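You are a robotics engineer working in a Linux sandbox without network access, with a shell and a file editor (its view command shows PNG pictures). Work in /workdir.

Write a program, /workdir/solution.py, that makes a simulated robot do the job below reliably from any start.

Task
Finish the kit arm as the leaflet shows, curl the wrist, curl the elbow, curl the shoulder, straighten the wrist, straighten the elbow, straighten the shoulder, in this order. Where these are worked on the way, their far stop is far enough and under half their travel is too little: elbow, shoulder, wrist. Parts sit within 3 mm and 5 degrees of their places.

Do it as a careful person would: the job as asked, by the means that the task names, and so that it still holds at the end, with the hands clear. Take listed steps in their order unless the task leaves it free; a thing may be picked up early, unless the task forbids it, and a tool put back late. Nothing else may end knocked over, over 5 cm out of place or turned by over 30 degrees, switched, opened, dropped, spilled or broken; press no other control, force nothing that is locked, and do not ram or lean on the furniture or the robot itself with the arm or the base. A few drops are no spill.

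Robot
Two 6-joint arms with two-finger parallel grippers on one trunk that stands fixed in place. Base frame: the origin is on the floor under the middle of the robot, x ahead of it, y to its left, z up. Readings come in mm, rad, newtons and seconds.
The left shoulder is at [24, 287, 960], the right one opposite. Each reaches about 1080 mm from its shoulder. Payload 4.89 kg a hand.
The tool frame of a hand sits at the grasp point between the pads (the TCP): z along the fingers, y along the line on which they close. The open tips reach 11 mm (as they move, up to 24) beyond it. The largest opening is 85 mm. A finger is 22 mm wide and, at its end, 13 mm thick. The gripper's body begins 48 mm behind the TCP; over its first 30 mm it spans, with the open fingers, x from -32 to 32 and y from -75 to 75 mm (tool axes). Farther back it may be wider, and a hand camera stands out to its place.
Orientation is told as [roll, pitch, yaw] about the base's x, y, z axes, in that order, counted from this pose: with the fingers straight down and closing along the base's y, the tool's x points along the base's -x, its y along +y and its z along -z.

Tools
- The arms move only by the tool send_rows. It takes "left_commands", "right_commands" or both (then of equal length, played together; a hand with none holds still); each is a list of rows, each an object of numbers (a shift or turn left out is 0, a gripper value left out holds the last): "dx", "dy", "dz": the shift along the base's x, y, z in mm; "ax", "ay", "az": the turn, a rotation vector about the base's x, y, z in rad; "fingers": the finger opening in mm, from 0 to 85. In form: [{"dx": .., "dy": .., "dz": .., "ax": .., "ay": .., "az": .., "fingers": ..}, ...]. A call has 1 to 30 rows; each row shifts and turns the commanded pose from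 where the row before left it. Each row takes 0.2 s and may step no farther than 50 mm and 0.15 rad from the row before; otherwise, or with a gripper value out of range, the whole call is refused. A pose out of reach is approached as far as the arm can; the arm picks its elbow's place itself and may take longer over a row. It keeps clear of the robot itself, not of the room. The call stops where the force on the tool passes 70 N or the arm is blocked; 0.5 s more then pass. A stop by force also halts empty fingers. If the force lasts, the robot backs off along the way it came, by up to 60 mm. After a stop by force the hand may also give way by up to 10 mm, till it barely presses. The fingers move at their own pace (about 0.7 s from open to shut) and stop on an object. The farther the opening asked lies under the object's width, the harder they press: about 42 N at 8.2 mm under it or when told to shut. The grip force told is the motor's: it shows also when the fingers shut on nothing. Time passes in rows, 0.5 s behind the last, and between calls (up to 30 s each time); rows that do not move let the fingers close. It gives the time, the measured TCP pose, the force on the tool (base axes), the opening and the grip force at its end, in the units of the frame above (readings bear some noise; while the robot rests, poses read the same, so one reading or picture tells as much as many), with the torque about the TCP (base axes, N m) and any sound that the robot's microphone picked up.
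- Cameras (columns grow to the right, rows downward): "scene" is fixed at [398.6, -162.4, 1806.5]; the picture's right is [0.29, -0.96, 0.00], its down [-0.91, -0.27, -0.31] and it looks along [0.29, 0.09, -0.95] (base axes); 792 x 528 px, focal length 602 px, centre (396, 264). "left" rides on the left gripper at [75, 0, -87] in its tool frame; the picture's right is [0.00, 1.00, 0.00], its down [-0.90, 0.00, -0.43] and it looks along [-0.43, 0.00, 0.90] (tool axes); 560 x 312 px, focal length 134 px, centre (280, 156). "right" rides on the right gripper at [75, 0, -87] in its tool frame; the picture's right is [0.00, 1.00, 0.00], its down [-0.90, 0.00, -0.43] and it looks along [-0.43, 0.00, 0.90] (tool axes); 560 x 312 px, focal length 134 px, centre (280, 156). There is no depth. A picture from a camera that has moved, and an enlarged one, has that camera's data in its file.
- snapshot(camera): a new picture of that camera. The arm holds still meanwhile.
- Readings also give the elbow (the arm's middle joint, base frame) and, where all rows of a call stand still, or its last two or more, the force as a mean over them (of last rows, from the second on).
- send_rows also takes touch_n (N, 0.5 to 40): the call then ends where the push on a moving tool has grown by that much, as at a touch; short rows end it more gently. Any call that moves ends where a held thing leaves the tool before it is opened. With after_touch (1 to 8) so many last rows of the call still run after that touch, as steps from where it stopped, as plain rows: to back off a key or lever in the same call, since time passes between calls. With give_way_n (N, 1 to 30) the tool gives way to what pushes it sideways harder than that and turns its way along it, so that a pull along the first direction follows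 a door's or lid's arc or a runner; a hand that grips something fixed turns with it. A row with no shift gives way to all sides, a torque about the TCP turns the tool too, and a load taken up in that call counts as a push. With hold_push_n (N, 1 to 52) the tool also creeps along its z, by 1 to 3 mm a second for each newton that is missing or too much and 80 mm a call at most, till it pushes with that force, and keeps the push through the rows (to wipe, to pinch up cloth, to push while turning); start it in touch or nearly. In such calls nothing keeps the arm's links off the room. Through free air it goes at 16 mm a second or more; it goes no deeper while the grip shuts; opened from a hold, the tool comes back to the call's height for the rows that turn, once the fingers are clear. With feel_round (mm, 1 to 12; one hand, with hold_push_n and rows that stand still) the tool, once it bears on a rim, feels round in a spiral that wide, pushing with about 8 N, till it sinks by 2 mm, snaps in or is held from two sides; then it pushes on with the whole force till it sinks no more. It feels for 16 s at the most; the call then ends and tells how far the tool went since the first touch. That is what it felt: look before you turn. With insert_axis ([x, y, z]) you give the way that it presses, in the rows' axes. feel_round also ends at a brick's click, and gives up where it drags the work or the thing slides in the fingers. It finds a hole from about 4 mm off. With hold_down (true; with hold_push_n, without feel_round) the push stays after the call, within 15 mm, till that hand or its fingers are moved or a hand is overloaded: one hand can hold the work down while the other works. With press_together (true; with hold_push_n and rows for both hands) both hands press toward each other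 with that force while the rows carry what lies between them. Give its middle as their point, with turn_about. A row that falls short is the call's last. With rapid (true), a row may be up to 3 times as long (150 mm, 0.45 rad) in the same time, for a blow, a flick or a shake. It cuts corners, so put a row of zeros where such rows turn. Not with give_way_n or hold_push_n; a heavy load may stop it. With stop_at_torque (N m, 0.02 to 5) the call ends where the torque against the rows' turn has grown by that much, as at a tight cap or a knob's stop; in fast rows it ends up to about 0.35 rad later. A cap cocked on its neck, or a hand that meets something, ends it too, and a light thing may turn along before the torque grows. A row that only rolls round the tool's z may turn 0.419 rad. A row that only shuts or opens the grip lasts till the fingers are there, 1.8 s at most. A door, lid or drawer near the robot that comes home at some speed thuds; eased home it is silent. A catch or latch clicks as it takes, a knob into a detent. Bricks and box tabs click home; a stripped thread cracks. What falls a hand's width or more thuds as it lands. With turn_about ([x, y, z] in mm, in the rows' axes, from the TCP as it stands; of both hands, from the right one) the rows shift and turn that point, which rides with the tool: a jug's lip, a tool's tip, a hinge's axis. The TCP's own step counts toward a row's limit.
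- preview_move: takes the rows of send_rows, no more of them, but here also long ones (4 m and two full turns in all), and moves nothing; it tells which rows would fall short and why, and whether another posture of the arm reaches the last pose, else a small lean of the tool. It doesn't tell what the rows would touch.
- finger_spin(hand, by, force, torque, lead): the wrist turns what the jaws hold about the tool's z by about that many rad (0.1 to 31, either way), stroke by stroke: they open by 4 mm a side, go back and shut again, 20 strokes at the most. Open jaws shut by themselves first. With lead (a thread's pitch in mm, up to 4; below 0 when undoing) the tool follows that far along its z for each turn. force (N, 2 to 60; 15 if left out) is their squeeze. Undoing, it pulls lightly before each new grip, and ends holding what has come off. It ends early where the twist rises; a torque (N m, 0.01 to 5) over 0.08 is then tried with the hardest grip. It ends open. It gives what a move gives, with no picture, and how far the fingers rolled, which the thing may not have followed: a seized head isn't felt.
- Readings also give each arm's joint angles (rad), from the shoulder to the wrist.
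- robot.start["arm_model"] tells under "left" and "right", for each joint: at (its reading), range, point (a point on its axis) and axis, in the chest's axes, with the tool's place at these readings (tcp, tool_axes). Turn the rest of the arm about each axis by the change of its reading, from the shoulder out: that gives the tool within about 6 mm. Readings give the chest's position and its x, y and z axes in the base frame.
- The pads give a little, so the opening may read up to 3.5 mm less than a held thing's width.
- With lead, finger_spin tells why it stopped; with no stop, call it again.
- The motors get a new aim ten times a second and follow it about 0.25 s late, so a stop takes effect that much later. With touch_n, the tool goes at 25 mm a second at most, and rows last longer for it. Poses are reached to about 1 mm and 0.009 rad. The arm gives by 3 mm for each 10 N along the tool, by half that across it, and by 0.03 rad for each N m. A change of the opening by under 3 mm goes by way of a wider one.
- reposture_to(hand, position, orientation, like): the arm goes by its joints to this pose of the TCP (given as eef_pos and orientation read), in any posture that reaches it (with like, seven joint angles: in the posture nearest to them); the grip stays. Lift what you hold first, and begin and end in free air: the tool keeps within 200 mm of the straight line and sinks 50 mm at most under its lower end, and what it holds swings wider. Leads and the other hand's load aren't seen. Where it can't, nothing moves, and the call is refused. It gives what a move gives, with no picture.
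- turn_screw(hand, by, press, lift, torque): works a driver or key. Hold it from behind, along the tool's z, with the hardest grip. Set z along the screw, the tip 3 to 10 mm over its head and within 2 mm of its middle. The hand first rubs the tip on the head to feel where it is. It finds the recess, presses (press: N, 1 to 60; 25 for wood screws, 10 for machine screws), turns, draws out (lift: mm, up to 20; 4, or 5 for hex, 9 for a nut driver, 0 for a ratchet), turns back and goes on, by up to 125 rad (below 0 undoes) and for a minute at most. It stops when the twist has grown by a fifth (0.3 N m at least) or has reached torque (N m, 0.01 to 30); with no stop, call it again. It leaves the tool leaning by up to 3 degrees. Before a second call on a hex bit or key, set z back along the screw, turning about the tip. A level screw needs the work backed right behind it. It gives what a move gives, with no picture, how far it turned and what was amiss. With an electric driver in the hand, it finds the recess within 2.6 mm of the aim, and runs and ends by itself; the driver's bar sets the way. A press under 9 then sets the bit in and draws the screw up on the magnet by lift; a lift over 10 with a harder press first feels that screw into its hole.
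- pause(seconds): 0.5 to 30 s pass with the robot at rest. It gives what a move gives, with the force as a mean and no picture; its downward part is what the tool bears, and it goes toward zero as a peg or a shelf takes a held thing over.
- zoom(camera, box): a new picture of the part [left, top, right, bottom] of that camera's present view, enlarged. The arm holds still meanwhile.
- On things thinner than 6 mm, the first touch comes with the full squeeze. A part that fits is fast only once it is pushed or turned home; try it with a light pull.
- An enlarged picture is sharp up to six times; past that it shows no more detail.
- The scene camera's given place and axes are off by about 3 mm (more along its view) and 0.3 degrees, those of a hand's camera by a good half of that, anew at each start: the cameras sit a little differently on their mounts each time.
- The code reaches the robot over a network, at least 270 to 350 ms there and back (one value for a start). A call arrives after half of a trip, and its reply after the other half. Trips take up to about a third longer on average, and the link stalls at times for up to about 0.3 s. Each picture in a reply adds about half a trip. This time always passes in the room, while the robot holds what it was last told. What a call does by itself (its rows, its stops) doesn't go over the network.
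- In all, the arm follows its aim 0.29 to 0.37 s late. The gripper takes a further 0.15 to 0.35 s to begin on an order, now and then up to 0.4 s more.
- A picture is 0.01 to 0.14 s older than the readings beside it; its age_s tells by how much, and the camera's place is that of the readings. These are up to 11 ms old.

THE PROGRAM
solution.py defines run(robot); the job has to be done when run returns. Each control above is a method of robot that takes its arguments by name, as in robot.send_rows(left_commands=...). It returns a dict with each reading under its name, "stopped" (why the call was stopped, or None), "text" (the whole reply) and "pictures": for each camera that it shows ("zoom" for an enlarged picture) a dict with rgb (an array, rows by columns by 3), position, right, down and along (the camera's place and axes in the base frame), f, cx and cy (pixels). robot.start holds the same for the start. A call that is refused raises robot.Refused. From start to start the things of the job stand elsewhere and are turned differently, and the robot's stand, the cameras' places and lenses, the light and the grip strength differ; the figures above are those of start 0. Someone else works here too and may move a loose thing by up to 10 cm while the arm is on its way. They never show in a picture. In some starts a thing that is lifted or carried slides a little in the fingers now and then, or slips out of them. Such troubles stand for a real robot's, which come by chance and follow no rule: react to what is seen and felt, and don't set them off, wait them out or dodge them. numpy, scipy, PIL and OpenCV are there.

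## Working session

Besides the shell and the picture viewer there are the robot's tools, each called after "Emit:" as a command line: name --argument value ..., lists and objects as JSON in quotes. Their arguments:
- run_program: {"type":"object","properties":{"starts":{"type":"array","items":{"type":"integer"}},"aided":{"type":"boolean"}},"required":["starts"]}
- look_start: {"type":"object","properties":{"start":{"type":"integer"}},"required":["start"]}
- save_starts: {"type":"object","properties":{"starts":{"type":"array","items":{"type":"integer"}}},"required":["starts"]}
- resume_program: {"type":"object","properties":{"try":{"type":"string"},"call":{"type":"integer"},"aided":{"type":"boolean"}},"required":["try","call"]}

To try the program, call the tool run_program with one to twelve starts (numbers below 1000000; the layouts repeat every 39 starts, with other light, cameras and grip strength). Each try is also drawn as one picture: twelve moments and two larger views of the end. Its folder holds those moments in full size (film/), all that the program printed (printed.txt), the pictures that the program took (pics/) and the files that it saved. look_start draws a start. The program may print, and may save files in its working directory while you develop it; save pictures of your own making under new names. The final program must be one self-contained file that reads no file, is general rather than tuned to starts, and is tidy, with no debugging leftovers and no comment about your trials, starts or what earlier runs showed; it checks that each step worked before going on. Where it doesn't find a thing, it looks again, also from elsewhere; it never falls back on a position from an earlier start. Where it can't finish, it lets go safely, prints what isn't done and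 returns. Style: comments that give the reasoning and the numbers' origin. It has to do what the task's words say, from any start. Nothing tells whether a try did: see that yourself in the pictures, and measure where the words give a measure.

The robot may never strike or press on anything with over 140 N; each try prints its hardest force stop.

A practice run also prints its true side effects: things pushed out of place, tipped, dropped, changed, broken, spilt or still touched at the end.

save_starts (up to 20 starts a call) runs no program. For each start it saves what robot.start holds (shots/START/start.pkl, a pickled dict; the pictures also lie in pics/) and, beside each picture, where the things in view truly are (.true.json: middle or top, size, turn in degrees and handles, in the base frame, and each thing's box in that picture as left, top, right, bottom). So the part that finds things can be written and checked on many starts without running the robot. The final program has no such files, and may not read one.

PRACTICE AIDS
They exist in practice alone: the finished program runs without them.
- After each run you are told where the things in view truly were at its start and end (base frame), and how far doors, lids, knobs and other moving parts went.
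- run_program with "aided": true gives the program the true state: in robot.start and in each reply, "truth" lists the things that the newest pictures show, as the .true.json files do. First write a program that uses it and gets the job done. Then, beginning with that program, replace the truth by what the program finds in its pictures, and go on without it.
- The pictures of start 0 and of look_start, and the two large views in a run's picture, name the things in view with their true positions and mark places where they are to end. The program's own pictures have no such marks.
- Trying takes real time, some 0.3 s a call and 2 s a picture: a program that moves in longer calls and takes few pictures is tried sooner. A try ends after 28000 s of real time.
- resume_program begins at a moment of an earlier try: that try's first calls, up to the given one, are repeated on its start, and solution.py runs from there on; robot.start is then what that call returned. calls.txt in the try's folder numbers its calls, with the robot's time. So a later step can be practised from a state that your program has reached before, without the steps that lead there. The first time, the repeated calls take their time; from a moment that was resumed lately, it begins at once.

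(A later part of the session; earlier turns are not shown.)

Emit:
run_program --starts '[0,1,4,7,10,11,12,15]' --aided true

```text
start 0: the program ran to its end; ended at 1124 s after 555 calls; force stops 0; side effects: none; picture: runs/017_start0/film.png
truly, at the start (base frame, mm): green battery pack middle [650.0, -1.0, 751.0], turned -94.0 degrees; black servo board middle [730.0, 170.0, 751.0], turned -177.0 degrees; red receiver stick middle [682.0, -90.0, 750.0], turned 164.0 degrees; purple claw servo middle [633.0, -192.0, 758.0], turned 113.0 degrees; white claw middle [710.0, 16.0, 768.0], turned -79.0 degrees; wrist middle [808.0, -50.0, 997.0], turned to 0.0 degrees (shut 0.0, open 50.0); elbow middle [808.0, -50.0, 948.0], turned to 0.0 degrees (shut 0.0, open 80.0); shoulder middle [808.0, -50.0, 872.0], turned to 0.0 degrees (shut 0.0, open 30.0)
truly, at the end (base frame, mm): green battery pack middle [847.0, 55.0, 757.0], turned -90.0 degrees; black servo board middle [670.0, 132.0, 751.0], turned 91.0 degrees; red receiver stick middle [682.0, -90.0, 750.0], turned 164.0 degrees; purple claw servo middle [633.0, -192.0, 758.0], turned 113.0 degrees; white claw middle [710.0, 16.0, 768.0], turned -79.0 degrees; wrist middle [808.0, -50.0, 997.0], turned to -0.0 degrees (shut 0.0, open 50.0); elbow middle [808.0, -50.0, 948.0], turned to -0.0 degrees (shut 0.0, open 80.0); shoulder middle [808.0, -50.0, 872.0], turned to -0.0 degrees (shut 0.0, open 30.0); kit arm leaflet middle [1032.0, -75.0, 875.0], turned -92.0 degrees
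truly, parts that move: wrist turns from 0 (shut) to 50 (open) degrees: 0 at the start, 0 to 0.3 on the way, -0 at the end; elbow turns from 0 (shut) to 80 (open) degrees: 0 at the start, 0 to 0 on the way, -0 at the end; shoulder turns from 0 (shut) to 30 (open) degrees: 0 at the start, 0 to 0 on the way, -0 at the end
the servo board does not go in
the servo board does not go in
the servo board has turned too far in the fingers
the servo board has turned too far in the fingers
the servo board does not go in
the servo board does not hang in the fingers as it should
the servo board does not hang in the fingers as it should
the servo board is not to be seen
the servo board is not to be seen
stopped: the servo board could not be fitted
not done: fit the servo board, fit the receiver, fit the claw servo, fit the claw, check the finished arm, curl the wrist, curl the elbow, curl the shoulder, straighten the wrist, straighten the elbow, straighten the shoulder

start 1: the program ran to its end; ended at 604 s after 276 calls; force stops 0; side effects: none; picture: runs/017_start1/film.png
truly, at the start (base frame, mm): green battery pack middle [636.0, 168.0, 751.0], turned -90.0 degrees; black servo board middle [479.0, 3.0, 751.0], turned -140.0 degrees; red receiver stick middle [474.0, -205.0, 751.0], turned -14.0 degrees; purple claw servo middle [378.0, -66.0, 758.0], turned 139.0 degrees; white claw middle [441.0, -61.0, 768.0], turned -153.0 degrees; wrist middle [571.0, -76.0, 997.0], turned to 0.0 degrees (shut 0.0, open 50.0); elbow middle [571.0, -76.0, 948.0], turned to 0.0 degrees (shut 0.0, open 80.0); shoulder middle [571.0, -76.0, 872.0], turned to 0.0 degrees (shut 0.0, open 30.0)
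truly, at the end (base frame, mm): green battery pack middle [673.0, -31.0, 757.0], turned 45.0 degrees; black servo board middle [621.0, 23.0, 763.0], turned -135.0 degrees; red receiver stick middle [616.0, 18.0, 775.0], turned -135.0 degrees; purple claw servo middle [566.0, -82.0, 1015.0], turned 45.0 degrees; white claw middle [565.0, -83.0, 1043.0], turned 45.0 degrees; wrist middle [567.0, -81.0, 997.0], turned to 1.2 degrees (shut 0.0, open 50.0); elbow middle [568.0, -80.0, 948.0], turned to 0.1 degrees (shut 0.0, open 80.0); shoulder middle [570.0, -78.0, 872.0], turned to 2.1 degrees (shut 0.0, open 30.0)
truly, parts that move: wrist turns from 0 (shut) to 50 (open) degrees: 0 at the start, 0 to 50 on the way, 1.2 at the end; elbow turns from 0 (shut) to 80 (open) degrees: 0 at the start, 0 to 80 on the way, 0.1 at the end; shoulder turns from 0 (shut) to 30 (open) degrees: 0 at the start, 0 to 30 on the way, 2.1 at the end
done

start 4: the program ran to its end; ended at 763 s after 346 calls; force stops 0; side effects: none; picture: runs/017_start4/film.png
truly, at the start (base frame, mm): green battery pack middle [912.0, 84.0, 751.0], turned -20.0 degrees; black servo board middle [691.0, -53.0, 751.0], turned 63.0 degrees; red receiver stick middle [857.0, 165.0, 750.0], turned -94.0 degrees; purple claw servo middle [734.0, 8.0, 758.0], turned 129.0 degrees; white claw middle [737.0, -196.0, 769.0], turned 167.0 degrees; wrist middle [819.0, -112.0, 997.0], turned to 0.0 degrees (shut 0.0, open 50.0); elbow middle [819.0, -112.0, 948.0], turned to 0.0 degrees (shut 0.0, open 80.0); shoulder middle [819.0, -112.0, 872.0], turned to 0.0 degrees (shut 0.0, open 30.0)
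truly, at the end (base frame, mm): green battery pack middle [922.0, -66.0, 757.0], turned -135.0 degrees; black servo board middle [868.0, -13.0, 763.0], turned -135.0 degrees; red receiver stick middle [864.0, -17.0, 775.0], turned -135.0 degrees; purple claw servo middle [818.0, -112.0, 1015.0], turned 44.0 degrees; white claw middle [941.0, -121.0, 755.0], turned 138.0 degrees; wrist middle [819.0, -112.0, 997.0], turned to 1.3 degrees (shut 0.0, open 50.0); elbow middle [819.0, -112.0, 948.0], turned to 0.1 degrees (shut 0.0, open 80.0); shoulder middle [819.0, -112.0, 872.0], turned to -0.0 degrees (shut 0.0, open 30.0)
truly, parts that move: wrist turns from 0 (shut) to 50 (open) degrees: 0 at the start, 0 to 50 on the way, 1.3 at the end; elbow turns from 0 (shut) to 80 (open) degrees: 0 at the start, 0 to 80 on the way, 0.1 at the end; shoulder turns from 0 (shut) to 30 (open) degrees: 0 at the start, 0 to 30 on the way, -0 at the end
the claw servo does not hang in the fingers as it should
the claw servo does not hang in the fingers as it should
done

start 7: the program ran to its end; ended at 699 s after 328 calls; force stops 0; side effects: none; picture: runs/017_start7/film.png
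truly, at the start (base frame, mm): green battery pack middle [653.0, 132.0, 751.0], turned -140.0 degrees; black servo board middle [713.0, 68.0, 751.0], turned 52.0 degrees; red receiver stick middle [521.0, -110.0, 750.0], turned -66.0 degrees; purple claw servo middle [495.0, -38.0, 758.0], turned 68.0 degrees; white claw middle [577.0, -72.0, 768.0], turned 22.0 degrees; wrist middle [748.0, -41.0, 997.0], turned to 0.0 degrees (shut 0.0, open 50.0); elbow middle [748.0, -41.0, 948.0], turned to 0.0 degrees (shut 0.0, open 80.0); shoulder middle [748.0, -41.0, 872.0], turned to 0.0 degrees (shut 0.0, open 30.0)
truly, at the end (base frame, mm): green battery pack middle [851.0, 4.0, 757.0], turned 45.0 degrees; black servo board middle [797.0, 57.0, 766.0], turned -135.0 degrees; red receiver stick middle [794.0, 54.0, 778.0], turned 45.0 degrees; purple claw servo middle [747.0, -42.0, 1015.0], turned -136.0 degrees; white claw middle [746.0, -43.0, 1043.0], turned 45.0 degrees; wrist middle [748.0, -42.0, 997.0], turned to 2.2 degrees (shut 0.0, open 50.0); elbow middle [748.0, -41.0, 948.0], turned to 0.1 degrees (shut 0.0, open 80.0); shoulder middle [748.0, -41.0, 872.0], turned to 0.0 degrees (shut 0.0, open 30.0)
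truly, parts that move: wrist turns from 0 (shut) to 50 (open) degrees: 0 at the start, 0 to 50 on the way, 2.2 at the end; elbow turns from 0 (shut) to 80 (open) degrees: 0 at the start, 0 to 80 on the way, 0.1 at the end; shoulder turns from 0 (shut) to 30 (open) degrees: 0 at the start, 0 to 30 on the way, 0 at the end
the left hand was stopped: stopped in row 15 (left hand): the held thing left the tool; the commanded pose is now the measured one
the receiver is no longer where it was
done

start 10: the program ran to its end; ended at 1206 s after 610 calls; force stops 0; side effects: lift servo tipped; kit servo on the floor; lift servo was pushed out of place; picture: runs/017_start10/film.png
truly, at the start (base frame, mm): green battery pack middle [388.0, 43.0, 751.0], turned -108.0 degrees; black servo board middle [356.0, 197.0, 751.0], turned 15.0 degrees; red receiver stick middle [355.0, -109.0, 750.0], turned 175.0 degrees; purple claw servo middle [535.0, -87.0, 759.0], turned -14.0 degrees; white claw middle [405.0, -152.0, 768.0], turned -142.0 degrees; wrist middle [508.0, 50.0, 997.0], turned to 0.0 degrees (shut 0.0, open 50.0); elbow middle [508.0, 50.0, 948.0], turned to 0.0 degrees (shut 0.0, open 80.0); shoulder middle [508.0, 50.0, 872.0], turned to 0.0 degrees (shut 0.0, open 30.0)
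truly, at the end (base frame, mm): green battery pack middle [548.0, 155.0, 757.0], turned -90.0 degrees; black servo board middle [473.0, 155.0, 763.0], turned -90.0 degrees; red receiver stick middle [473.0, 148.0, 774.0], turned 90.0 degrees; purple claw servo middle [587.0, -142.0, 6.0], turned -11.0 degrees; white claw middle [405.0, -152.0, 768.0], turned -142.0 degrees; wrist middle [508.0, 48.0, 997.0], turned to 0.3 degrees (shut 0.0, open 50.0); elbow middle [508.0, 48.0, 948.0], turned to 0.1 degrees (shut 0.0, open 80.0); shoulder middle [508.0, 49.0, 872.0], turned to 0.7 degrees (shut 0.0, open 30.0); blue micro servo middle [379.0, -122.0, 753.0], turned -122.0 degrees; kit arm leaflet middle [717.0, 80.0, 875.0], turned -92.0 degrees
truly, parts that move: wrist turns from 0 (shut) to 50 (open) degrees: 0 at the start, 0 to 7.7 on the way, 0.3 at the end; elbow turns from 0 (shut) to 80 (open) degrees: 0 at the start, 0 to 0.8 on the way, 0.1 at the end; shoulder turns from 0 (shut) to 30 (open) degrees: 0 at the start, 0 to 0.8 on the way, 0.7 at the end
the left hand was stopped: stopped in row 9 (left hand): the held thing left the tool; the commanded pose is now the measured one
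the right hand was stopped: stopped in row 1 (right hand): the held thing left the tool; the commanded pose is now the measured one
there is no way to grip the claw servo
the claw servo does not go in
the claw servo does not go in
the claw servo does not go in
the claw servo does not go in
the claw servo does not go in
the claw servo does not go in
the right hand was stopped: stopped in row 1 (right hand): the held thing left the tool; the commanded pose is now the measured one
there is no way to grip the claw servo
stopped: the claw servo could not be fitted
not done: fit the claw servo, fit the claw, check the finished arm, curl the wrist, curl the elbow, curl the shoulder, straighten the wrist, straighten the elbow, straighten the shoulder

start 11: the program ran to its end; ended at 726 s after 280 calls; force stops 0; side effects: none; picture: runs/017_start11/film.png
truly, at the start (base frame, mm): green battery pack middle [720.0, 67.0, 751.0], turned -67.0 degrees; black servo board middle [975.0, 105.0, 751.0], turned -5.0 degrees; red receiver stick middle [668.0, -184.0, 751.0], turned 12.0 degrees; purple claw servo middle [616.0, -51.0, 758.0], turned 151.0 degrees; white claw middle [669.0, -18.0, 768.0], turned 176.0 degrees; wrist middle [819.0, -41.0, 997.0], turned to 0.0 degrees (shut 0.0, open 50.0); elbow middle [819.0, -41.0, 948.0], turned to 0.0 degrees (shut 0.0, open 80.0); shoulder middle [819.0, -41.0, 872.0], turned to 0.0 degrees (shut 0.0, open 30.0)
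truly, at the end (base frame, mm): green battery pack middle [921.0, 5.0, 757.0], turned -135.0 degrees; black servo board middle [869.0, 58.0, 763.0], turned -135.0 degrees; red receiver stick middle [865.0, 54.0, 775.0], turned -135.0 degrees; purple claw servo middle [818.0, -42.0, 1015.0], turned -135.0 degrees; white claw middle [817.0, -43.0, 1043.0], turned -135.0 degrees; wrist middle [818.0, -42.0, 997.0], turned to 0.9 degrees (shut 0.0, open 50.0); elbow middle [819.0, -42.0, 948.0], turned to 0.7 degrees (shut 0.0, open 80.0); shoulder middle [819.0, -41.0, 872.0], turned to 0.0 degrees (shut 0.0, open 30.0)
truly, parts that move: wrist turns from 0 (shut) to 50 (open) degrees: 0 at the start, 0 to 50 on the way, 0.9 at the end; elbow turns from 0 (shut) to 80 (open) degrees: 0 at the start, 0 to 80 on the way, 0.7 at the end; shoulder turns from 0 (shut) to 30 (open) degrees: 0 at the start, 0 to 30 on the way, 0 at the end
the claw is no longer where it was
done

start 12: the program ran to its end; ended at 540 s after 172 calls; force stops 0; side effects: none; picture: runs/017_start12/film.png
truly, at the start (base frame, mm): green battery pack middle [517.0, 83.0, 751.0], turned -150.0 degrees; black servo board middle [508.0, 194.0, 751.0], turned 120.0 degrees; red receiver stick middle [483.0, -47.0, 750.0], turned 65.0 degrees; purple claw servo middle [619.0, -159.0, 759.0], turned 32.0 degrees; white claw middle [534.0, -43.0, 768.0], turned -27.0 degrees; wrist middle [658.0, 0.0, 997.0], turned to 0.0 degrees (shut 0.0, open 50.0); elbow middle [658.0, 0.0, 948.0], turned to 0.0 degrees (shut 0.0, open 80.0); shoulder middle [658.0, 0.0, 872.0], turned to 0.0 degrees (shut 0.0, open 30.0); flanged rod bearing middle [563.0, 291.0, 760.0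], turned -90.0 degrees; black bump stop middle [503.0, 291.0, 750.0], turned -90.0 degrees; flanged rod bearing middle [563.0, 353.0, 760.0], turned -90.0 degrees; black bump stop middle [503.0, 353.0, 750.0], turned -90.0 degrees
truly, at the end (base frame, mm): green battery pack middle [698.0, 104.0, 757.0], turned 90.0 degrees; black servo board middle [551.0, 87.0, 751.0], turned -43.0 degrees; red receiver stick middle [483.0, -47.0, 750.0], turned 65.0 degrees; purple claw servo middle [619.0, -159.0, 759.0], turned 32.0 degrees; white claw middle [534.0, -43.0, 768.0], turned -27.0 degrees; wrist middle [658.0, 0.0, 997.0], turned to 0.0 degrees (shut 0.0, open 50.0); elbow middle [658.0, 0.0, 948.0], turned to 0.0 degrees (shut 0.0, open 80.0); shoulder middle [658.0, 0.0, 872.0], turned to 0.0 degrees (shut 0.0, open 30.0); black bump stop middle [503.0, 291.0, 750.0], turned -90.0 degrees; flanged rod bearing middle [563.0, 291.0, 760.0], turned -90.0 degrees; black bump stop middle [503.0, 353.0, 750.0], turned -90.0 degrees; red thumb nut middle [623.0, 291.0, 748.0], turned 90.0 degrees; flanged rod bearing middle [563.0, 353.0, 760.0], turned -90.0 degrees; black bump stop middle [503.0, 415.0, 750.0], turned -90.0 degrees; red thumb nut middle [623.0, 353.0, 748.0], turned 90.0 degrees; blue micro servo middle [683.0, 291.0, 758.0], turned -90.0 degrees
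truly, parts that move: wrist turns from 0 (shut) to 50 (open) degrees: 0 at the start, 0 to 0 on the way, 0 at the end; elbow turns from 0 (shut) to 80 (open) degrees: 0 at the start, 0 to 0 on the way, 0 at the end; shoulder turns from 0 (shut) to 30 (open) degrees: 0 at the start, 0 to 0 on the way, 0 at the end
the left hand was stopped: stopped in row 11 (left hand): the held thing left the tool; the commanded pose is now the measured one
the left hand was stopped: stopped in row 30 (left hand): the held thing left the tool; the commanded pose is now the measured one
there is no way to grip the servo board
there is no way to grip the servo board
there is no way to grip the servo board
there is no way to grip the servo board
there is no way to grip the servo board
there is no way to grip the servo board
there is no way to grip the servo board
there is no way to grip the servo board
stopped: the servo board could not be fitted
not done: fit the servo board, fit the receiver, fit the claw servo, fit the claw, check the finished arm, curl the wrist, curl the elbow, curl the shoulder, straighten the wrist, straighten the elbow, straighten the shoulder

start 15: the program ran to its end; ended at 3369 s after 1086 calls; force stops 0; side effects: none; picture: runs/017_start15/film.png
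truly, at the start (base frame, mm): green battery pack middle [580.0, -48.0, 751.0], turned 165.0 degrees; black servo board middle [594.0, 179.0, 751.0], turned -3.0 degrees; red receiver stick middle [656.0, 157.0, 750.0], turned -90.0 degrees; purple claw servo middle [608.0, -252.0, 758.0], turned 97.0 degrees; white claw middle [558.0, -119.0, 768.0], turned -62.0 degrees; wrist middle [708.0, -50.0, 997.0], turned to 0.0 degrees (shut 0.0, open 50.0); elbow middle [708.0, -50.0, 948.0], turned to 0.0 degrees (shut 0.0, open 80.0); shoulder middle [708.0, -50.0, 872.0], turned to 0.0 degrees (shut 0.0, open 30.0); flanged rod bearing middle [613.0, 241.0, 760.0], turned -90.0 degrees; black bump stop middle [553.0, 241.0, 750.0], turned -90.0 degrees; flanged rod bearing middle [613.0, 303.0, 760.0], turned -90.0 degrees; black bump stop middle [553.0, 303.0, 750.0], turned -90.0 degrees
truly, at the end (base frame, mm): green battery pack middle [747.0, 55.0, 757.0], turned 90.0 degrees; black servo board middle [673.0, 55.0, 763.0], turned -90.0 degrees; red receiver stick middle [673.0, 50.0, 774.0], turned -90.0 degrees; purple claw servo middle [708.0, -53.0, 1015.0], turned -90.0 degrees; white claw middle [804.0, 37.0, 755.0], turned 178.0 degrees; wrist middle [708.0, -51.0, 997.0], turned to 5.6 degrees (shut 0.0, open 50.0); elbow middle [708.0, -50.0, 948.0], turned to 0.0 degrees (shut 0.0, open 80.0); shoulder middle [708.0, -50.0, 872.0], turned to 0.0 degrees (shut 0.0, open 30.0); kit arm leaflet middle [910.0, -101.0, 875.0], turned -93.0 degrees; yellow pinion middle [793.0, 241.0, 749.0], turned -90.0 degrees; blue micro servo middle [733.0, 241.0, 758.0], turned -90.0 degrees; red thumb nut middle [673.0, 241.0, 748.0], turned 90.0 degrees; flanged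 rod bearing middle [613.0, 241.0, 760.0], turned -90.0 degrees; purple hand wheel middle [793.0, 303.0, 752.0], turned -90.0 degrees; limit switch module middle [733.0, 303.0, 755.0], turned -90.0 degrees; red thumb nut middle [673.0, 303.0, 748.0], turned 90.0 degrees
truly, parts that move: wrist turns from 0 (shut) to 50 (open) degrees: 0 at the start, 0 to 7 on the way, 5.6 at the end; elbow turns from 0 (shut) to 80 (open) degrees: 0 at the start, 0 to 0 on the way, 0 at the end; shoulder turns from 0 (shut) to 30 (open) degrees: 0 at the start, 0 to 0 on the way, 0 at the end
the left hand was stopped: stopped in row 1 (left hand): the held thing left the tool; the commanded pose is now the measured one
the receiver does not go in
there is no way to grip the receiver
the receiver looks different each time
the receiver has turned too far in the fingers
the right hand was stopped: stopped in row 4 (right hand): the held thing left the tool; the commanded pose is now the measured one
the claw is not to be seen
there is no way to grip the claw
the claw is no longer where it was
there is no way to grip the claw
the claw is not to be seen
the claw is not to be seen
the claw is not to be seen
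the claw is not to be seen
stopped: the claw could not be fitted
not done: fit the claw, check the finished arm, curl the wrist, curl the elbow, curl the shoulder, straighten the wrist, straighten the elbow, straighten the shoulder
```

```bash
cd /workdir; ls; wc -l src/*.py; ls dev; ls -d */ | head -50
```

```text
dev
pics
runs
shots
solution.py
src
src_bak1
start0
    74 src/a_frames.py
   177 src/b_shapes.py
   113 src/c2_scan.py
   159 src/c_vision.py
    84 src/d_arm.py
    75 src/e_hand.py
   216 src/f_plan.py
   596 src/g_job.py
    48 src/t1.py
    11 src/t2.py
    68 src/t3.py
    85 src/t4.py
    27 src/t5.py
    14 src/t6.py
    50 src/t_base.py
   117 src/t_dev.py
  1914 total
base.py
build.sh
d1.py
d2.py
d3.py
d4.py
data.py
e1.py
e2.py
e3.py
e4.py
e5.py
edit.py
g1.py
g2.py
g3.py
g4.py
g5.py
g6.py
g7.py
g8.py
g9.py
geo.py
kin.py
lg.sh
ortho.py
ov.py
park.py
pp.py
s1.py
s2.py
s3.py
s4.py
sim.py
snap.py
view.py
x1.py
dev/
pics/
runs/
shots/
src/
src_bak1/
start0/
```

```bash
cd /workdir; cat src/g_job.py
```

```text
# ---------------------------------------------------------------- the job

DESK_HEIGHT = 740.                          # a usual desk; only where the search for the kit begins
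REACHABLE = (350, 1000), (-400, 400)        # where the kit is looked for, in the base frame
MAT = (-205, 100), (-275, 250)              # where its parts are laid out, in the kit frame
TABLE = (-215, 140), (-290, 400)            # and where one may roll


class Link(Thing):
    """A link of the kit arm. widths: front to back and side to side, where it is gripped."""

    def __init__(self, name, shape, parent, height, travel, grip_height, widths):
        super().__init__(shape, shift(z=height), parent)
        self.name, self.travel, self.grip_height, self.widths = name, travel * DEG, grip_height, widths

    @property
    def angle(self):
        return math.atan2(self.pose[2, 1], self.pose[1, 1])

    @angle.setter
    def angle(self, angle):
        self.pose = shift(*self.pose[:3, 3]) @ turn(x=angle)


class Part(Thing):
    """A loose part and its seat on a host.

    entry: mm above the seat at which it is clear of the host. push: the most it is pressed with (N).
    spare: how far (mm) the fingers have to be free to go on past the seat. Below 0 they may stop short,
    for the sake of a deeper grip; the part then sinks the rest, or is gripped higher and pressed on.
    """

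    def __init__(self, name, shape, colour, host, seat, grip_height, entry, push, spare, catch=True, two_way=True):
        super().__init__(shape, np.eye(4))
        self.name, self.colour, self.host, self.grip_height = name, colour, host, grip_height
        self.entry, self.push, self.spare, self.catch = entry, push, spare, catch
        self.alike = [np.eye(4), turn(z=math.pi)] if two_way else [np.eye(4)]     # turns that change nothing
        self.seats = [seat @ same for same in self.alike]
        self.grips = part_grips(self)
        self.known = self.fast = False

    def rests(self, step):
        """Ways it may lie, step degrees apart: from upright over its side or its end to upside down."""
        angles = np.arange(step, 180, step) * DEG
        turns = [np.eye(4), turn(x=math.pi)] + [turn(x=angle) for angle in angles] + [turn(y=angle) for angle in angles]
        return [lying(self.shape, pose) for pose in turns]

    def over(self, place):
        """The pose straight above that place from which, or to which, it travels."""
        height = carry(inv(self.host.root().pose) @ place, self.shape.box)[:, 2].min()
        return moved(place, [0, 0, max(CRUISE - height, self.entry + TRAVEL_ROOM)])

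    def in_seat(self):
        # The task allows 3 mm and 5 degrees; the rest is left for the error of measuring.
        return self.known and any(near(self.world(), self.host.world() @ seat, 2.6, 4.5 * DEG) for seat in self.seats)

    def is_home(self):
        return self.in_seat() and (self.fast or not self.catch)


def lying(shape, pose):
    """The turned shape with its middle over the origin and its lowest corner at z = 0."""
    corners = carry(pose, shape.box)
    return moved(pose, -np.r_[corners[:, :2].mean(0), corners[:, 2].min()])


def around(point, reach):
    return (point[0] - reach, point[0] + reach), (point[1] - reach, point[1] + reach)


class Job:
    def __init__(self, robot):
        self.robot, self.scene = robot, Camera(robot, "scene")
        self.hands = [Hand(robot, "left"), Hand(robot, "right")]
        self.hand = self.hands[0]                   # the one at work; the other is parked
        self.kit = kit = Thing(PLATE, np.eye(4))
        # Heights of the pivots as measured; the travels are those drawn on the kit's card.
        shoulder = Link("shoulder", UPPER_ARM, kit, 85, 30, 40, (26.3, 45))
        elbow = Link("elbow", FOREARM, shoulder, 85, 80, 33, (19, 33))
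        wrist = Link("wrist", CUP, elbow, 70, 50, 17, (29.8, 22.3))
        self.links = [shoulder, elbow, wrist]
        across = turn(z=-90 * DEG)                  # this puts the board's yellow strip at the yellow mark
        battery = Part("battery", BATTERY, (40, 150, 80), kit, shift(40, 105, 6.5) @ across,
                       grip_height=16, entry=13, push=9, spare=-3, catch=False)
        board = Part("servo board", BOARD, (40, 40, 40), kit, shift(-35, 105, 12.1) @ across,
                     grip_height=9.3, entry=10, push=24, spare=1, two_way=False)
        receiver = Part("receiver", RECEIVER, (180, 50, 45), board, shift(6, 0, 12.6),
                        grip_height=9.3, entry=10, push=24, spare=-2.5)
        servo = Part("claw servo", SERVO, (110, 60, 170), wrist, shift(z=17.5) @ across,
                     grip_height=21, entry=14, push=14, spare=2)
        claw = Part("claw", CLAW, (200, 200, 200), servo, shift(z=17.5), grip_height=17, entry=18, push=14, spare=2)
        self.parts = [battery, board, receiver, servo, claw]           # in the leaflet's order
        self.room = [Thing(FURNITURE, np.eye(4), kit), Thing(NEIGHBOURS, np.eye(4), kit)]
        self.to_do = ([(f"fit the {part.name}", self.mount, part) for part in self.parts]
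                      + [("check the finished arm", self.measure_arm)]
                      + [(f"curl the {link.name}", self.bend, link, link.travel) for link in (wrist, elbow, shoulder)]
                      + [(f"straighten the {link.name}", self.bend, link, 0.) for link in (wrist, elbow, shoulder)])

    def seen(self, *but):
        """The things whose places are known, without what the hand holds."""
        things = [self.kit, *self.links, *(part for part in self.parts if part.known)]
        return [thing for thing in things if thing not in but and thing is not self.hand.load]

    def obstacles(self, *but):
        for part in self.parts:
            part.doubt = 0. if part.in_seat() else 3.
        # A part that is missing may yet sit on top of the kit's arm, in the way of the hands.
        ghosts = [Thing(part.shape, part.seats[0], part.host) for part in self.parts
                  if not part.known and part.host.rides_on(self.links[0])]
        return self.seen(*but) + ghosts + self.room

    def choices(self):
        """Both hands with a cost, so that they do not take turns for nothing."""
        return [(.8 * (hand is not self.hand and self.hand.surveyed), hand) for hand in self.hands]

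    # ------------------------------------------------------------ getting about

    def park_both(self):
        """The hands start high above everything, so they go straight apart."""
        for hand in self.hands:
            hand.follow(sweep(hand, hand.aim, hand.park, 45))

    def travel(self, goal, fingers=None):
        hand = self.hand
        load = carry(hand.load.pose, hand.load.shape.box) if hand.load else None
        setting = {hand.gap, fingers or hand.gap}, self.obstacles(), load
        corners = route(hand, hand.aim, goal, *setting)
        if not corners:
            halves = route(hand, hand.aim, hand.park, *setting), route(hand, hand.park, goal, *setting)
            if not all(halves):
                raise Trouble(f"there is no clear way for the {hand.name} hand")
            corners = halves[0] + halves[1]
        poses = []
        for a, b in zip(corners, corners[1:]):
            if not near(a, b, .01, 1e-4):
                poses += sweep(hand, a, b, 24 if hand.load else 42) + [b]      # a still row keeps the corner
        hand.follow(poses + [goal], fingers=fingers)

    def use(self, hand):
        if hand is not self.hand:
            self.travel(self.hand.park, 85)
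            self.hand = hand
        if not hand.surveyed:
            self.survey()

    def stand_before(self, point, distance, heading=0., lean=0., hands=None):
        """Brings a camera to where it sees the point (kit frame), and returns that camera."""
        heading += math.atan2(self.kit.pose[1, 0], self.kit.pose[0, 0])
        for hand in hands or sorted(self.hands, key=lambda hand: hand is not self.hand):
            pose = vantage(hand, carry(self.kit.pose, point), distance, heading, lean, self.obstacles())
            if pose is not None:
                if not hands:
                    self.use(hand)
                self.travel(pose, 85)
                return hand.camera
        raise Trouble("no camera can be brought there")

    # ------------------------------------------------------------ finding things

    def find_kit(self):
        """Looks for the kit with the scene camera, and failing that with those of the hands."""
        frame, kit = shift(z=DESK_HEIGHT), self.kit
        corners = [(x, y, DESK_HEIGHT) for x, y in itertools.product(*REACHABLE)]
        views = [hand.camera.look(corners) for hand in self.hands]
        self.park_both()
        for view in [self.scene.look(corners, 60)] + views:
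            results = []
            for _, kit.pose in scan([view], frame, REACHABLE, PLATE, [np.eye(4)], (200, 160, 100), cell=3.)[:4]:
                results.append((fit(self.seen(), [view], {kit: (10, 10, 10, 0, 0, 4)}, reach=9), kit.pose))
            share, kit.pose = max(results, key=lambda result: result[0])
            if share > .5:
                return
        raise Trouble("the kit is not to be seen")

    def survey(self):
        """Measures the kit and the mount of the working hand's camera together, from three sides.

        The fingers are in the pictures too, and have the last word on where the camera sits.
        """
        hand, kit, views = self.hand, self.kit, []
        fingers = Thing(finger_ends(85), np.eye(4), hand, screened=False)
        for distance, heading in (300, 0), (190, 70 * DEG), (190, -70 * DEG):
            camera = self.stand_before([-10, 85, 10], distance, heading, hands=[hand])
            views.append(camera.look(carry(kit.pose, block(0, 75, 160, 170, 6, 18))))
            if len(views) == 1:                      # the scene camera leaves the kit up to 10 mm off
                offsets = itertools.product(range(-12, 13, 3), repeat=2)
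                choose(kit, [kit.pose @ shift(x, y) for x, y in offsets], views, [kit], self.seen())
            views.append(camera.look(fingers.corners(), 4))
            free = {kit: (5, 5, 5, 0, 0, 1), camera: (2, 2, 4, .2, .2, .1), fingers: (.7, .7, .2, 0, 0, 0)}
            share = fit([kit, fingers], views, free, self.seen(), reach=3.5)
            camera.pose, fingers.pose = inv(fingers.pose) @ camera.pose, np.eye(4)
        if share < .45:
            raise Trouble("the kit does not look as it should")
        hand.surveyed = True

    def cover(self, camera, area):
        """Enlarged pictures of the area (kit frame) and of what sticks out of it, some 200 mm square each."""
        cuts = [np.linspace(low - 35, high + 35, math.ceil((high - low + 70) / 210) + 1) for low, high in area]
        return [camera.look(carry(self.kit.pose, [(x, y, 10) for x in xs for y in ys]), 5)
                for xs in zip(cuts[0], cuts[0][1:]) for ys in zip(cuts[1], cuts[1][1:])]

    def refine(self, part, views, spreads, reach):
        """Fits a loose part, with spreads about level axes through its middle."""
        pivot = Thing(None, shift(*carry(part.world(), part.shape.middle)))
        part.attach(pivot)
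        share = fit([part], views, {pivot: spreads}, self.seen(part), reach)
        part.attach(self.kit)
        return share

    def search(self, part, views, area, rests, spreads=(3, 3, .3, 0, 0, 6), floor=0., keep=8):
        """The likely places of the part as (merit, pose in the kit frame), best first.

        The merit adds the scan's score to the fit's support: over 1 for the part, mostly under 0.85 for others.
        """
        before, found = (part.pose, part.parent), []
        frame = self.kit.pose @ shift(z=floor)
        for score, pose in scan(views, frame, area, part.shape, rests, part.colour, self.seen(part))[:keep]:
            view = min(views, key=lambda view: view.off_centre(carry(pose, part.shape.middle)))
            part.pose, part.parent = pose, None
            found.append((score + self.refine(part, [view], spreads, 3), part.pose))
        part.pose, part.parent = before
        return sorted(found, key=lambda match: -match[0])

    def take_stock(self):
        """Finds all parts, so that none is knocked over while another is fetched."""
        self.table = carry(self.kit.pose, [(x, y, 0) for x, y in itertools.product(*TABLE)])
        self.backdrop = self.scene.look(self.table, 40)
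        views = self.cover(self.scene, MAT)
        for part in self.parts:
            merit, pose = self.search(part, views, MAT, [np.eye(4)])[0]
            if merit > 1.:
                part.pose, part.parent, part.known = pose, self.kit, True
        for part in self.parts:
            if not part.known:
                self.locate(part)

    def changed_areas(self):
        """The places on the table that the scene camera shows otherwise than at first, with pictures of them."""
        self.travel(self.hand.park, 85)
        spots = carry(inv(self.kit.pose), changes(self.backdrop, self.scene.look(self.table, 40), self.kit.pose[2, 3] + 10))
        areas = [around(spot, 25) for spot in spots if all(low < at < high for at, (low, high) in zip(spot, TABLE))]
        return [(self.cover(self.scene, area), area) for area in areas[:14]]

    def outlooks(self, part):
        """Lists of pictures and the areas that they show, from ever other sides."""
        yield self.changed_areas()
        if part.parent:
            last = carry(inv(self.kit.pose), part.world()[:3, 3])
            area = np.clip(around(last, 130), np.array(TABLE)[:, :1], np.array(TABLE)[:, 1:])
            yield [(self.cover(self.stand_before([*area.mean(1), 0], 400), area), area)]
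        for y, heading in (0, 0), (120, -50 * DEG), (-120, 50 * DEG):
            yield [(self.cover(self.stand_before([-50, y, 0], 480, heading), TABLE), TABLE)]

    def locate(self, part):
        """Finds a part that may lie anywhere and anyhow."""
        part.known, rejected = False, []
        seat = carry(inv(self.kit.pose) @ part.host.world() @ part.seats[0], part.shape.middle)
        if part.parent and norm(carry(inv(self.kit.pose) @ part.world(), part.shape.middle) - seat) < 40:
            if self.inspect(part, seat, seat[2] - part.shape.middle[2]):
                return
        for outlook in self.outlooks(part):
            matches = [match for views, area in outlook
                       for match in self.search(part, views, area, part.rests(90), (3, 3, 5, 3, 3, 6), keep=5)]
            tried = len(rejected)
            for merit, pose in sorted(matches, key=lambda match: -match[0]):
                place = carry(pose, part.shape.middle)
                if merit > .6 and len(rejected) < tried + 3 and all(norm(place - other) > 20 for other in rejected):
                    if self.inspect(part, place):
                        return
                    rejected.append(place)
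        raise Trouble(f"the {part.name} is not to be seen")

    def inspect(self, part, place, floor=0.):
< truncated lines 276-302 >
...ers[:, 2].min()
        merit, pose = self.search(part, [view], area, [lying(part.shape, before)], floor=floor)[0]
        part.known = merit > .9
        if part.known:
            part.pose, part.parent = nearest([pose @ same for same in part.alike], before), self.kit
        return part.known

    def freedom(self, host):
        """How far the kit and the joints under the host may be off when they are seen again."""
        free = {link: (0, 0, 0, 1.5, 0, 0) for link in self.links if host.rides_on(link)}
        return {self.kit: (.6, .6, 0, 0, 0, .15), **free}

    def check_seat(self, part, camera):
        """Measures the part at its seat, and tells whether it is home. A catch leaves it no play."""
        part.pose, part.parent = nearest(part.seats, inv(part.host.world()) @ part.world()), part.host
        play = {} if part.fast else {part: (1, 1, 1, 2, 2, 2)}
        view = camera.look(part.corners(), 18)
        part.known = fit([part, *self.seen(part)], [view], {**play, **self.freedom(part)}) > .3
        return part.is_home()

    def measure_arm(self):
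        """Measures the three joints from the front, where their angles show best."""
        riders = [thing for thing in self.seen() if thing.rides_on(self.links[0])]
        points = np.vstack([thing.corners() for thing in riders])
        middle = carry(inv(self.kit.pose), (points.min(0) + points.max(0)) / 2)
        camera = self.stand_before(middle, 300, lean=45 * DEG)
        views = [camera.look(np.vstack([thing.corners() for thing in things]), 20)
                 for things in (riders[:2], riders[1:])]
        for link in self.links:                      # from the foot up, since each carries the next
            poses = [shift(*link.pose[:3, 3]) @ turn(x=angle) for angle in np.arange(0, link.travel + .02, 2 * DEG)]
            own = [link] if link is not self.links[-1] else riders[2:]
            choose(link, poses, views, own, [self.kit])
            fit(own, views, {link: (0, 0, 0, 2, 0, 0)}, [self.kit])
        if fit(riders + [self.kit], views, self.freedom(self.links[-1])) < .35:
            raise Trouble("the kit's arm does not look as it should")

    # ------------------------------------------------------------ handling the parts

    def free_places(self, part):
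        """Goals (cost, pose) on the mat from which the part can be gripped anew.

        A part that is upside down can't be turned over in one grip. It is leant on its end instead,
        so far over that it tips upright when it is let go.
        """
        here = carry(inv(self.kit.pose), part.world()[:3, 3])
        spots = [(-135, y, 0) for y in range(-210, 181, 65)] + [(x, -180, 0) for x in (-55, 20)]
        spots = [spot for spot in spots if all(
            thing.shape.distance(carry(inv(thing.world()) @ self.kit.pose, [spot]), np.zeros(1))[0] > 48
            for thing in self.seen(part))]
        # Near the robot both arms can come from straight above.
        spots.sort(key=lambda spot: norm(here - spot) + 2 * max(norm(carry(self.kit.pose, spot)[:2]) - 650, 0))
        leans = (0,) if part.world()[2, 2] > -.5 else (-68, 68)
        # Lying as it will sit, it can be gripped as its seat asks.
        return [(k / 4 + abs(angle + 90) / 90, self.kit.pose @ shift(*spot) @ turn(z=angle * DEG) @ lying(part.shape, turn(y=lean * DEG)))
                for k, spot in enumerate(spots[:3]) for angle in range(-270, 90, 45) for lean in leans]

    def plan(self, part):
        """A grip and where it takes the part: to its seat (told too) or else to a better place on the mat."""
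        seats = [(0, part.host.world() @ seat @ shift(z=-part.spare)) for seat in part.seats]
        for goals, slack in (seats, 12), (seats, 7), (self.free_places(part), 12), (self.free_places(part), 7):
            plan = plan_transfer(self.choices(), part, goals, self.obstacles(part), slack)
            if plan:
                return (*plan, next((seat for seat, (_, goal) in zip(part.seats, seats) if goal is plan[1]), None))
        part.known = False                           # perhaps it was measured wrongly
        raise Trouble(f"there is no way to grip the {part.name}")

    def approach(self, part):
        """Brings the open hand before a grip on the part, and returns the plan for it."""
        for _ in range(5):
            grip, goal, seat = self.plan(part)
            planned = part.world()
            self.use(grip.hand)
            if near(planned, part.world(), 2, 4 * DEG):      # a hand's first survey may move the kit
                self.travel(planned @ grip.pose @ BACK, grip.opening)
                if not self.confirm(part):
                    raise Trouble(f"the {part.name} is no longer where it was")
                if near(planned, part.world(), 2.5, 5 * DEG):
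                    return grip, goal, seat
        raise Trouble(f"the {part.name} looks different each time")

    def pick_up(self, part, grip):
        hand, tool = self.hand, part.world() @ grip.pose
        part.known = False                           # till it is safely in the hand
        hand.follow(line(hand.aim, tool @ shift(z=-40), 10) + line(tool @ shift(z=-40), tool @ shift(z=-3), 5), touch_n=6)
        hand.settle(tool)
        hand.set_fingers(0)
        if abs(hand.gap - grip.width) > 3:           # the pads give a little
            hand.set_fingers(grip.opening)
            raise Trouble(f"the fingers did not close on the {part.name}")
        # The pads square and centre the part; along them it stays where the hand met it.
        part.pose, part.parent = moved(inv(grip.pose), (inv(hand.pose) @ tool)[:3, 3] * [1, 0, 1]), hand
        part.known, hand.load, hand.opening = True, part, grip.opening
        seated = part.in_seat()
        stopped = hand.send(line(hand.aim, part.over(part.world()) @ inv(part.pose), 5), touch_n=8)
        part.fast = bool(stopped) and seated and hand.holds()         # it withstands a light pull
        if stopped:
            self.let_go()
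            part.known = part.fast
            raise Trouble(f"the {part.name} did not come up")

    def measure_load(self, host, beside):
        """Measures the held part, which may have slid down or swivelled, and the host near that point."""
        hand, part = self.hand, self.hand.load
        if hand.gap < 4:
            raise Trouble(f"the {part.name} is no longer in the fingers")
        view = hand.camera.look(np.vstack([part.corners(), beside]), 20)
        pads = Thing(None, shift(z=tip_reach(hand.gap) - 5), hand)
        part.attach(pads)
        # The camera hardly tells a small swivel from a slide, so a swivel has to fit clearly better.
        slips = list(itertools.product(range(0, 14, 2), (0, -6, 6, -12, 12, -20, 20, -30, 30)))
        choose(pads, [moved(pads.pose, -down * hand.pose[2, :3]) @ turn(y=angle * DEG) for down, angle in slips],
               [view], [part], self.seen(), [.003 * down + .12 * (angle != 0) for down, angle in slips])
        share = fit([part, *self.seen()], [view], {pads: (.7, .3, 2, 1, 1.5, .5), **self.freedom(host)})
        part.attach(hand)
        if share < .35:
            raise Trouble(f"the {part.name} does not hang in the fingers as it should")

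    def press(self, part, seat):
        """Lowers the part in steps of 3 mm (6 N when it bears) till it snaps in or its force is reached."""
        hand = self.hand
        up, tare, lowest = seat[:3, 2], hand.force, -8 if part.catch else -part.spare
        height = (inv(seat) @ part.world())[2, 3]
        for _ in range(16):
            hand.send(line(hand.aim, moved(hand.aim, -min(3, height - lowest) * up), 1.5))
            push, height = (hand.force - tare) @ up, (inv(seat) @ part.world())[2, 3]
            if hand.snapped or push > part.push or height < lowest + .5:
                break
        hand.send([moved(hand.aim, max(push - 2, 0) / 2 * up)])       # the arm gives 1 mm for 2 N

    def press_home(self, part, seat):
        """Tells whether the part went home."""
        def height():
            return (inv(seat) @ part.world())[2, 3]

        hand = self.hand
        hand.snapped = False
        self.press(part, seat)
        if not hand.snapped and height() > 4.5 and not part.host.rides_on(self.links[0]):
            # It stands on a rim. The kit's joints would give way to this search; the plate does not.
            hand.send([hand.aim] * 3, hold_push_n=10, feel_round=3, insert_axis=[*map(float, -seat[:3, 2])])
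            hand.aim = hand.pose
            if part.catch and not hand.snapped and height() < 4.5:
                self.press(part, seat)
        if not part.catch:
            return height() < 4.5
        if not hand.snapped and height() < 4.5:      # the finger tips may bear on the host: grip higher up
            rise = max(height(), 0) + 2
            part.attach(part.host)
            hand.set_fingers(hand.gap + 5)
            hand.send([moved(hand.aim, rise * seat[:3, 2])])
            hand.set_fingers(0)
            part.attach(hand)
            self.press(part, seat)
        part.fast = hand.snapped
        return part.fast

    def insert(self, part, seat):
        hand = self.hand

        def above(height):
            return part.host.world() @ seat @ shift(z=height) @ inv(part.pose)

        self.travel(part.over(part.host.world() @ seat @ shift(z=-part.spare)) @ inv(part.pose))
        # What the camera tells least well lies along the tool's x, so further tries go aside that way.
        for aside in 0, 2, -2:
            hand.go(above(part.entry + TRAVEL_ROOM), stride=5)
            self.measure_load(part.host, (part.host.world() @ seat)[:3, 3])
            if clearance(hand, [above(part.entry), above(5)], hand.gap, self.obstacles()[:-1]).min() < -1:
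                raise Trouble(f"the {part.name} has turned too far in the fingers")
            goal = moved(above(part.entry), aside * hand.pose[:3, 0] * [1, 1, 0])
            hand.go(goal, stride=5)
            hand.settle(goal)
            if self.press_home(part, part.host.world() @ seat):
                self.let_go()
                if not self.check_seat(part, hand.camera):
                    raise Trouble(f"the {part.name} does not sit in its place")
                return
        hand.go(above(part.entry + TRAVEL_ROOM), stride=5)
        raise Trouble(f"the {part.name} does not go in")

    def set_down(self, part, goal):
        hand = self.hand
        self.travel(part.over(goal) @ inv(part.pose))
        self.measure_load(self.kit, goal[:3, 3])
        tool = goal @ inv(part.pose)
        hand.go(moved(tool, [0, 0, 8]), stride=8)
        hand.send(line(hand.aim, moved(tool, [0, 0, -10]), 1.5), touch_n=2.5)
        self.let_go()
        part.known = goal[2, 2] > .9                 # one that was leant has tipped over

    def let_go(self):
        hand = self.hand
        hand.load.attach(self.kit)
        hand.load = None
        hand.set_fingers(hand.opening)
        hand.go(hand.aim @ BACK, stride=15)

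    def free_hand(self):
        """After trouble: sets down what the hand still holds, and gets it clear."""
        hand, part = self.hand, self.hand.load
        if part and hand.holds():
            for _, goal in self.free_places(part):
                tool = goal @ inv(part.pose)
                if clearance(hand, [tool, tool @ BACK], hand.opening, self.obstacles()).min() > -1:
                    try:
                        return self.set_down(part, goal)
                    except Trouble as trouble:
                        print(trouble)
                        break
        if hand.load:
            if hand.holds():                         # it is put on whatever lies under it
                hand.send(line(hand.aim, moved(hand.aim, [0, 0, self.kit.pose[2, 3] - hand.aim[2, 3]]), 4), touch_n=3)
                hand.set_fingers(hand.opening)
            part.attach(self.kit)
            part.known, hand.load = False, None
        if clearance(hand, hand.aim, hand.gap, self.obstacles())[0] < 2 * TRAVEL_ROOM:
            hand.send(line(hand.aim, hand.aim @ BACK, 15), touch_n=15)

    # ------------------------------------------------------------ the steps

    def mount(self, part):
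        for _ in range(9):
            try:
                if not part.known:
                    self.locate(part)
                if part.is_home():
                    part.attach(part.host)
                    return
                grip, goal, seat = self.approach(part)
                self.pick_up(part, grip)
                if seat is None:
                    self.set_down(part, goal)
                else:
                    self.insert(part, seat)
            except Trouble as trouble:
                print(trouble)
                self.free_hand()
        if not part.is_home():
            raise Trouble(f"the {part.name} could not be fitted")

    def swing(self, link, goal):
        """Grips the link and leads it round its pivot, as far toward the goal as one grip allows."""
        plan = plan_bend(self.choices(), link, goal, self.obstacles())
        if not plan:
            raise Trouble(f"there is no way to grip the {link.name}")
        (hand, grip, width, opening), angle = plan
        self.use(hand)
        pivot = link.world()
        self.travel(pivot @ grip @ BACK, opening)
        hand.go(pivot @ grip, stride=6, touch_n=5)
        hand.settle(pivot @ grip)
        hand.set_fingers(width - 5)                  # about 25 N
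        try:
            if abs(hand.gap - width) > 4:
                raise Trouble(f"the fingers did not close on the {link.name}")
            held, by = inv(pivot) @ hand.aim, angle - link.angle
            by += math.copysign(OVERSHOOT, by) * (angle == goal)
            steps = np.linspace(0, by, math.ceil(abs(by) / (3.5 * DEG)) + 1)[1:]
            hand.send([pivot @ turn(x=step) @ held for step in steps], touch_n=18)
            link.angle = angle
        finally:
            hand.set_fingers(opening)
        hand.go(link.world() @ grip @ BACK, stride=12)

    def bend(self, link, goal):
        for _ in range(6):
            try:
                self.swing(link, goal)
            except Trouble as trouble:
                print(trouble)
                self.free_hand()
            self.measure_arm()
            if abs(link.angle - goal) < 2.5 * DEG:
                return
        raise Trouble(f"the {link.name} stands at {link.angle / DEG:.0f} degrees")

    def work(self):
        self.find_kit()
        self.take_stock()
        while self.to_do:
            _, step, *arguments = self.to_do[0]
            step(*arguments)
            del self.to_do[0]
        self.travel(self.hand.park, 85)


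def run(robot):
    job = Job(robot)
    try:
        job.work()
        print("done")
    except (Trouble, robot.Refused) as trouble:
        print(f"stopped: {trouble}")
        print("not done: " + ", ".join(step[0] for step in job.to_do))
        job.free_hand()
```

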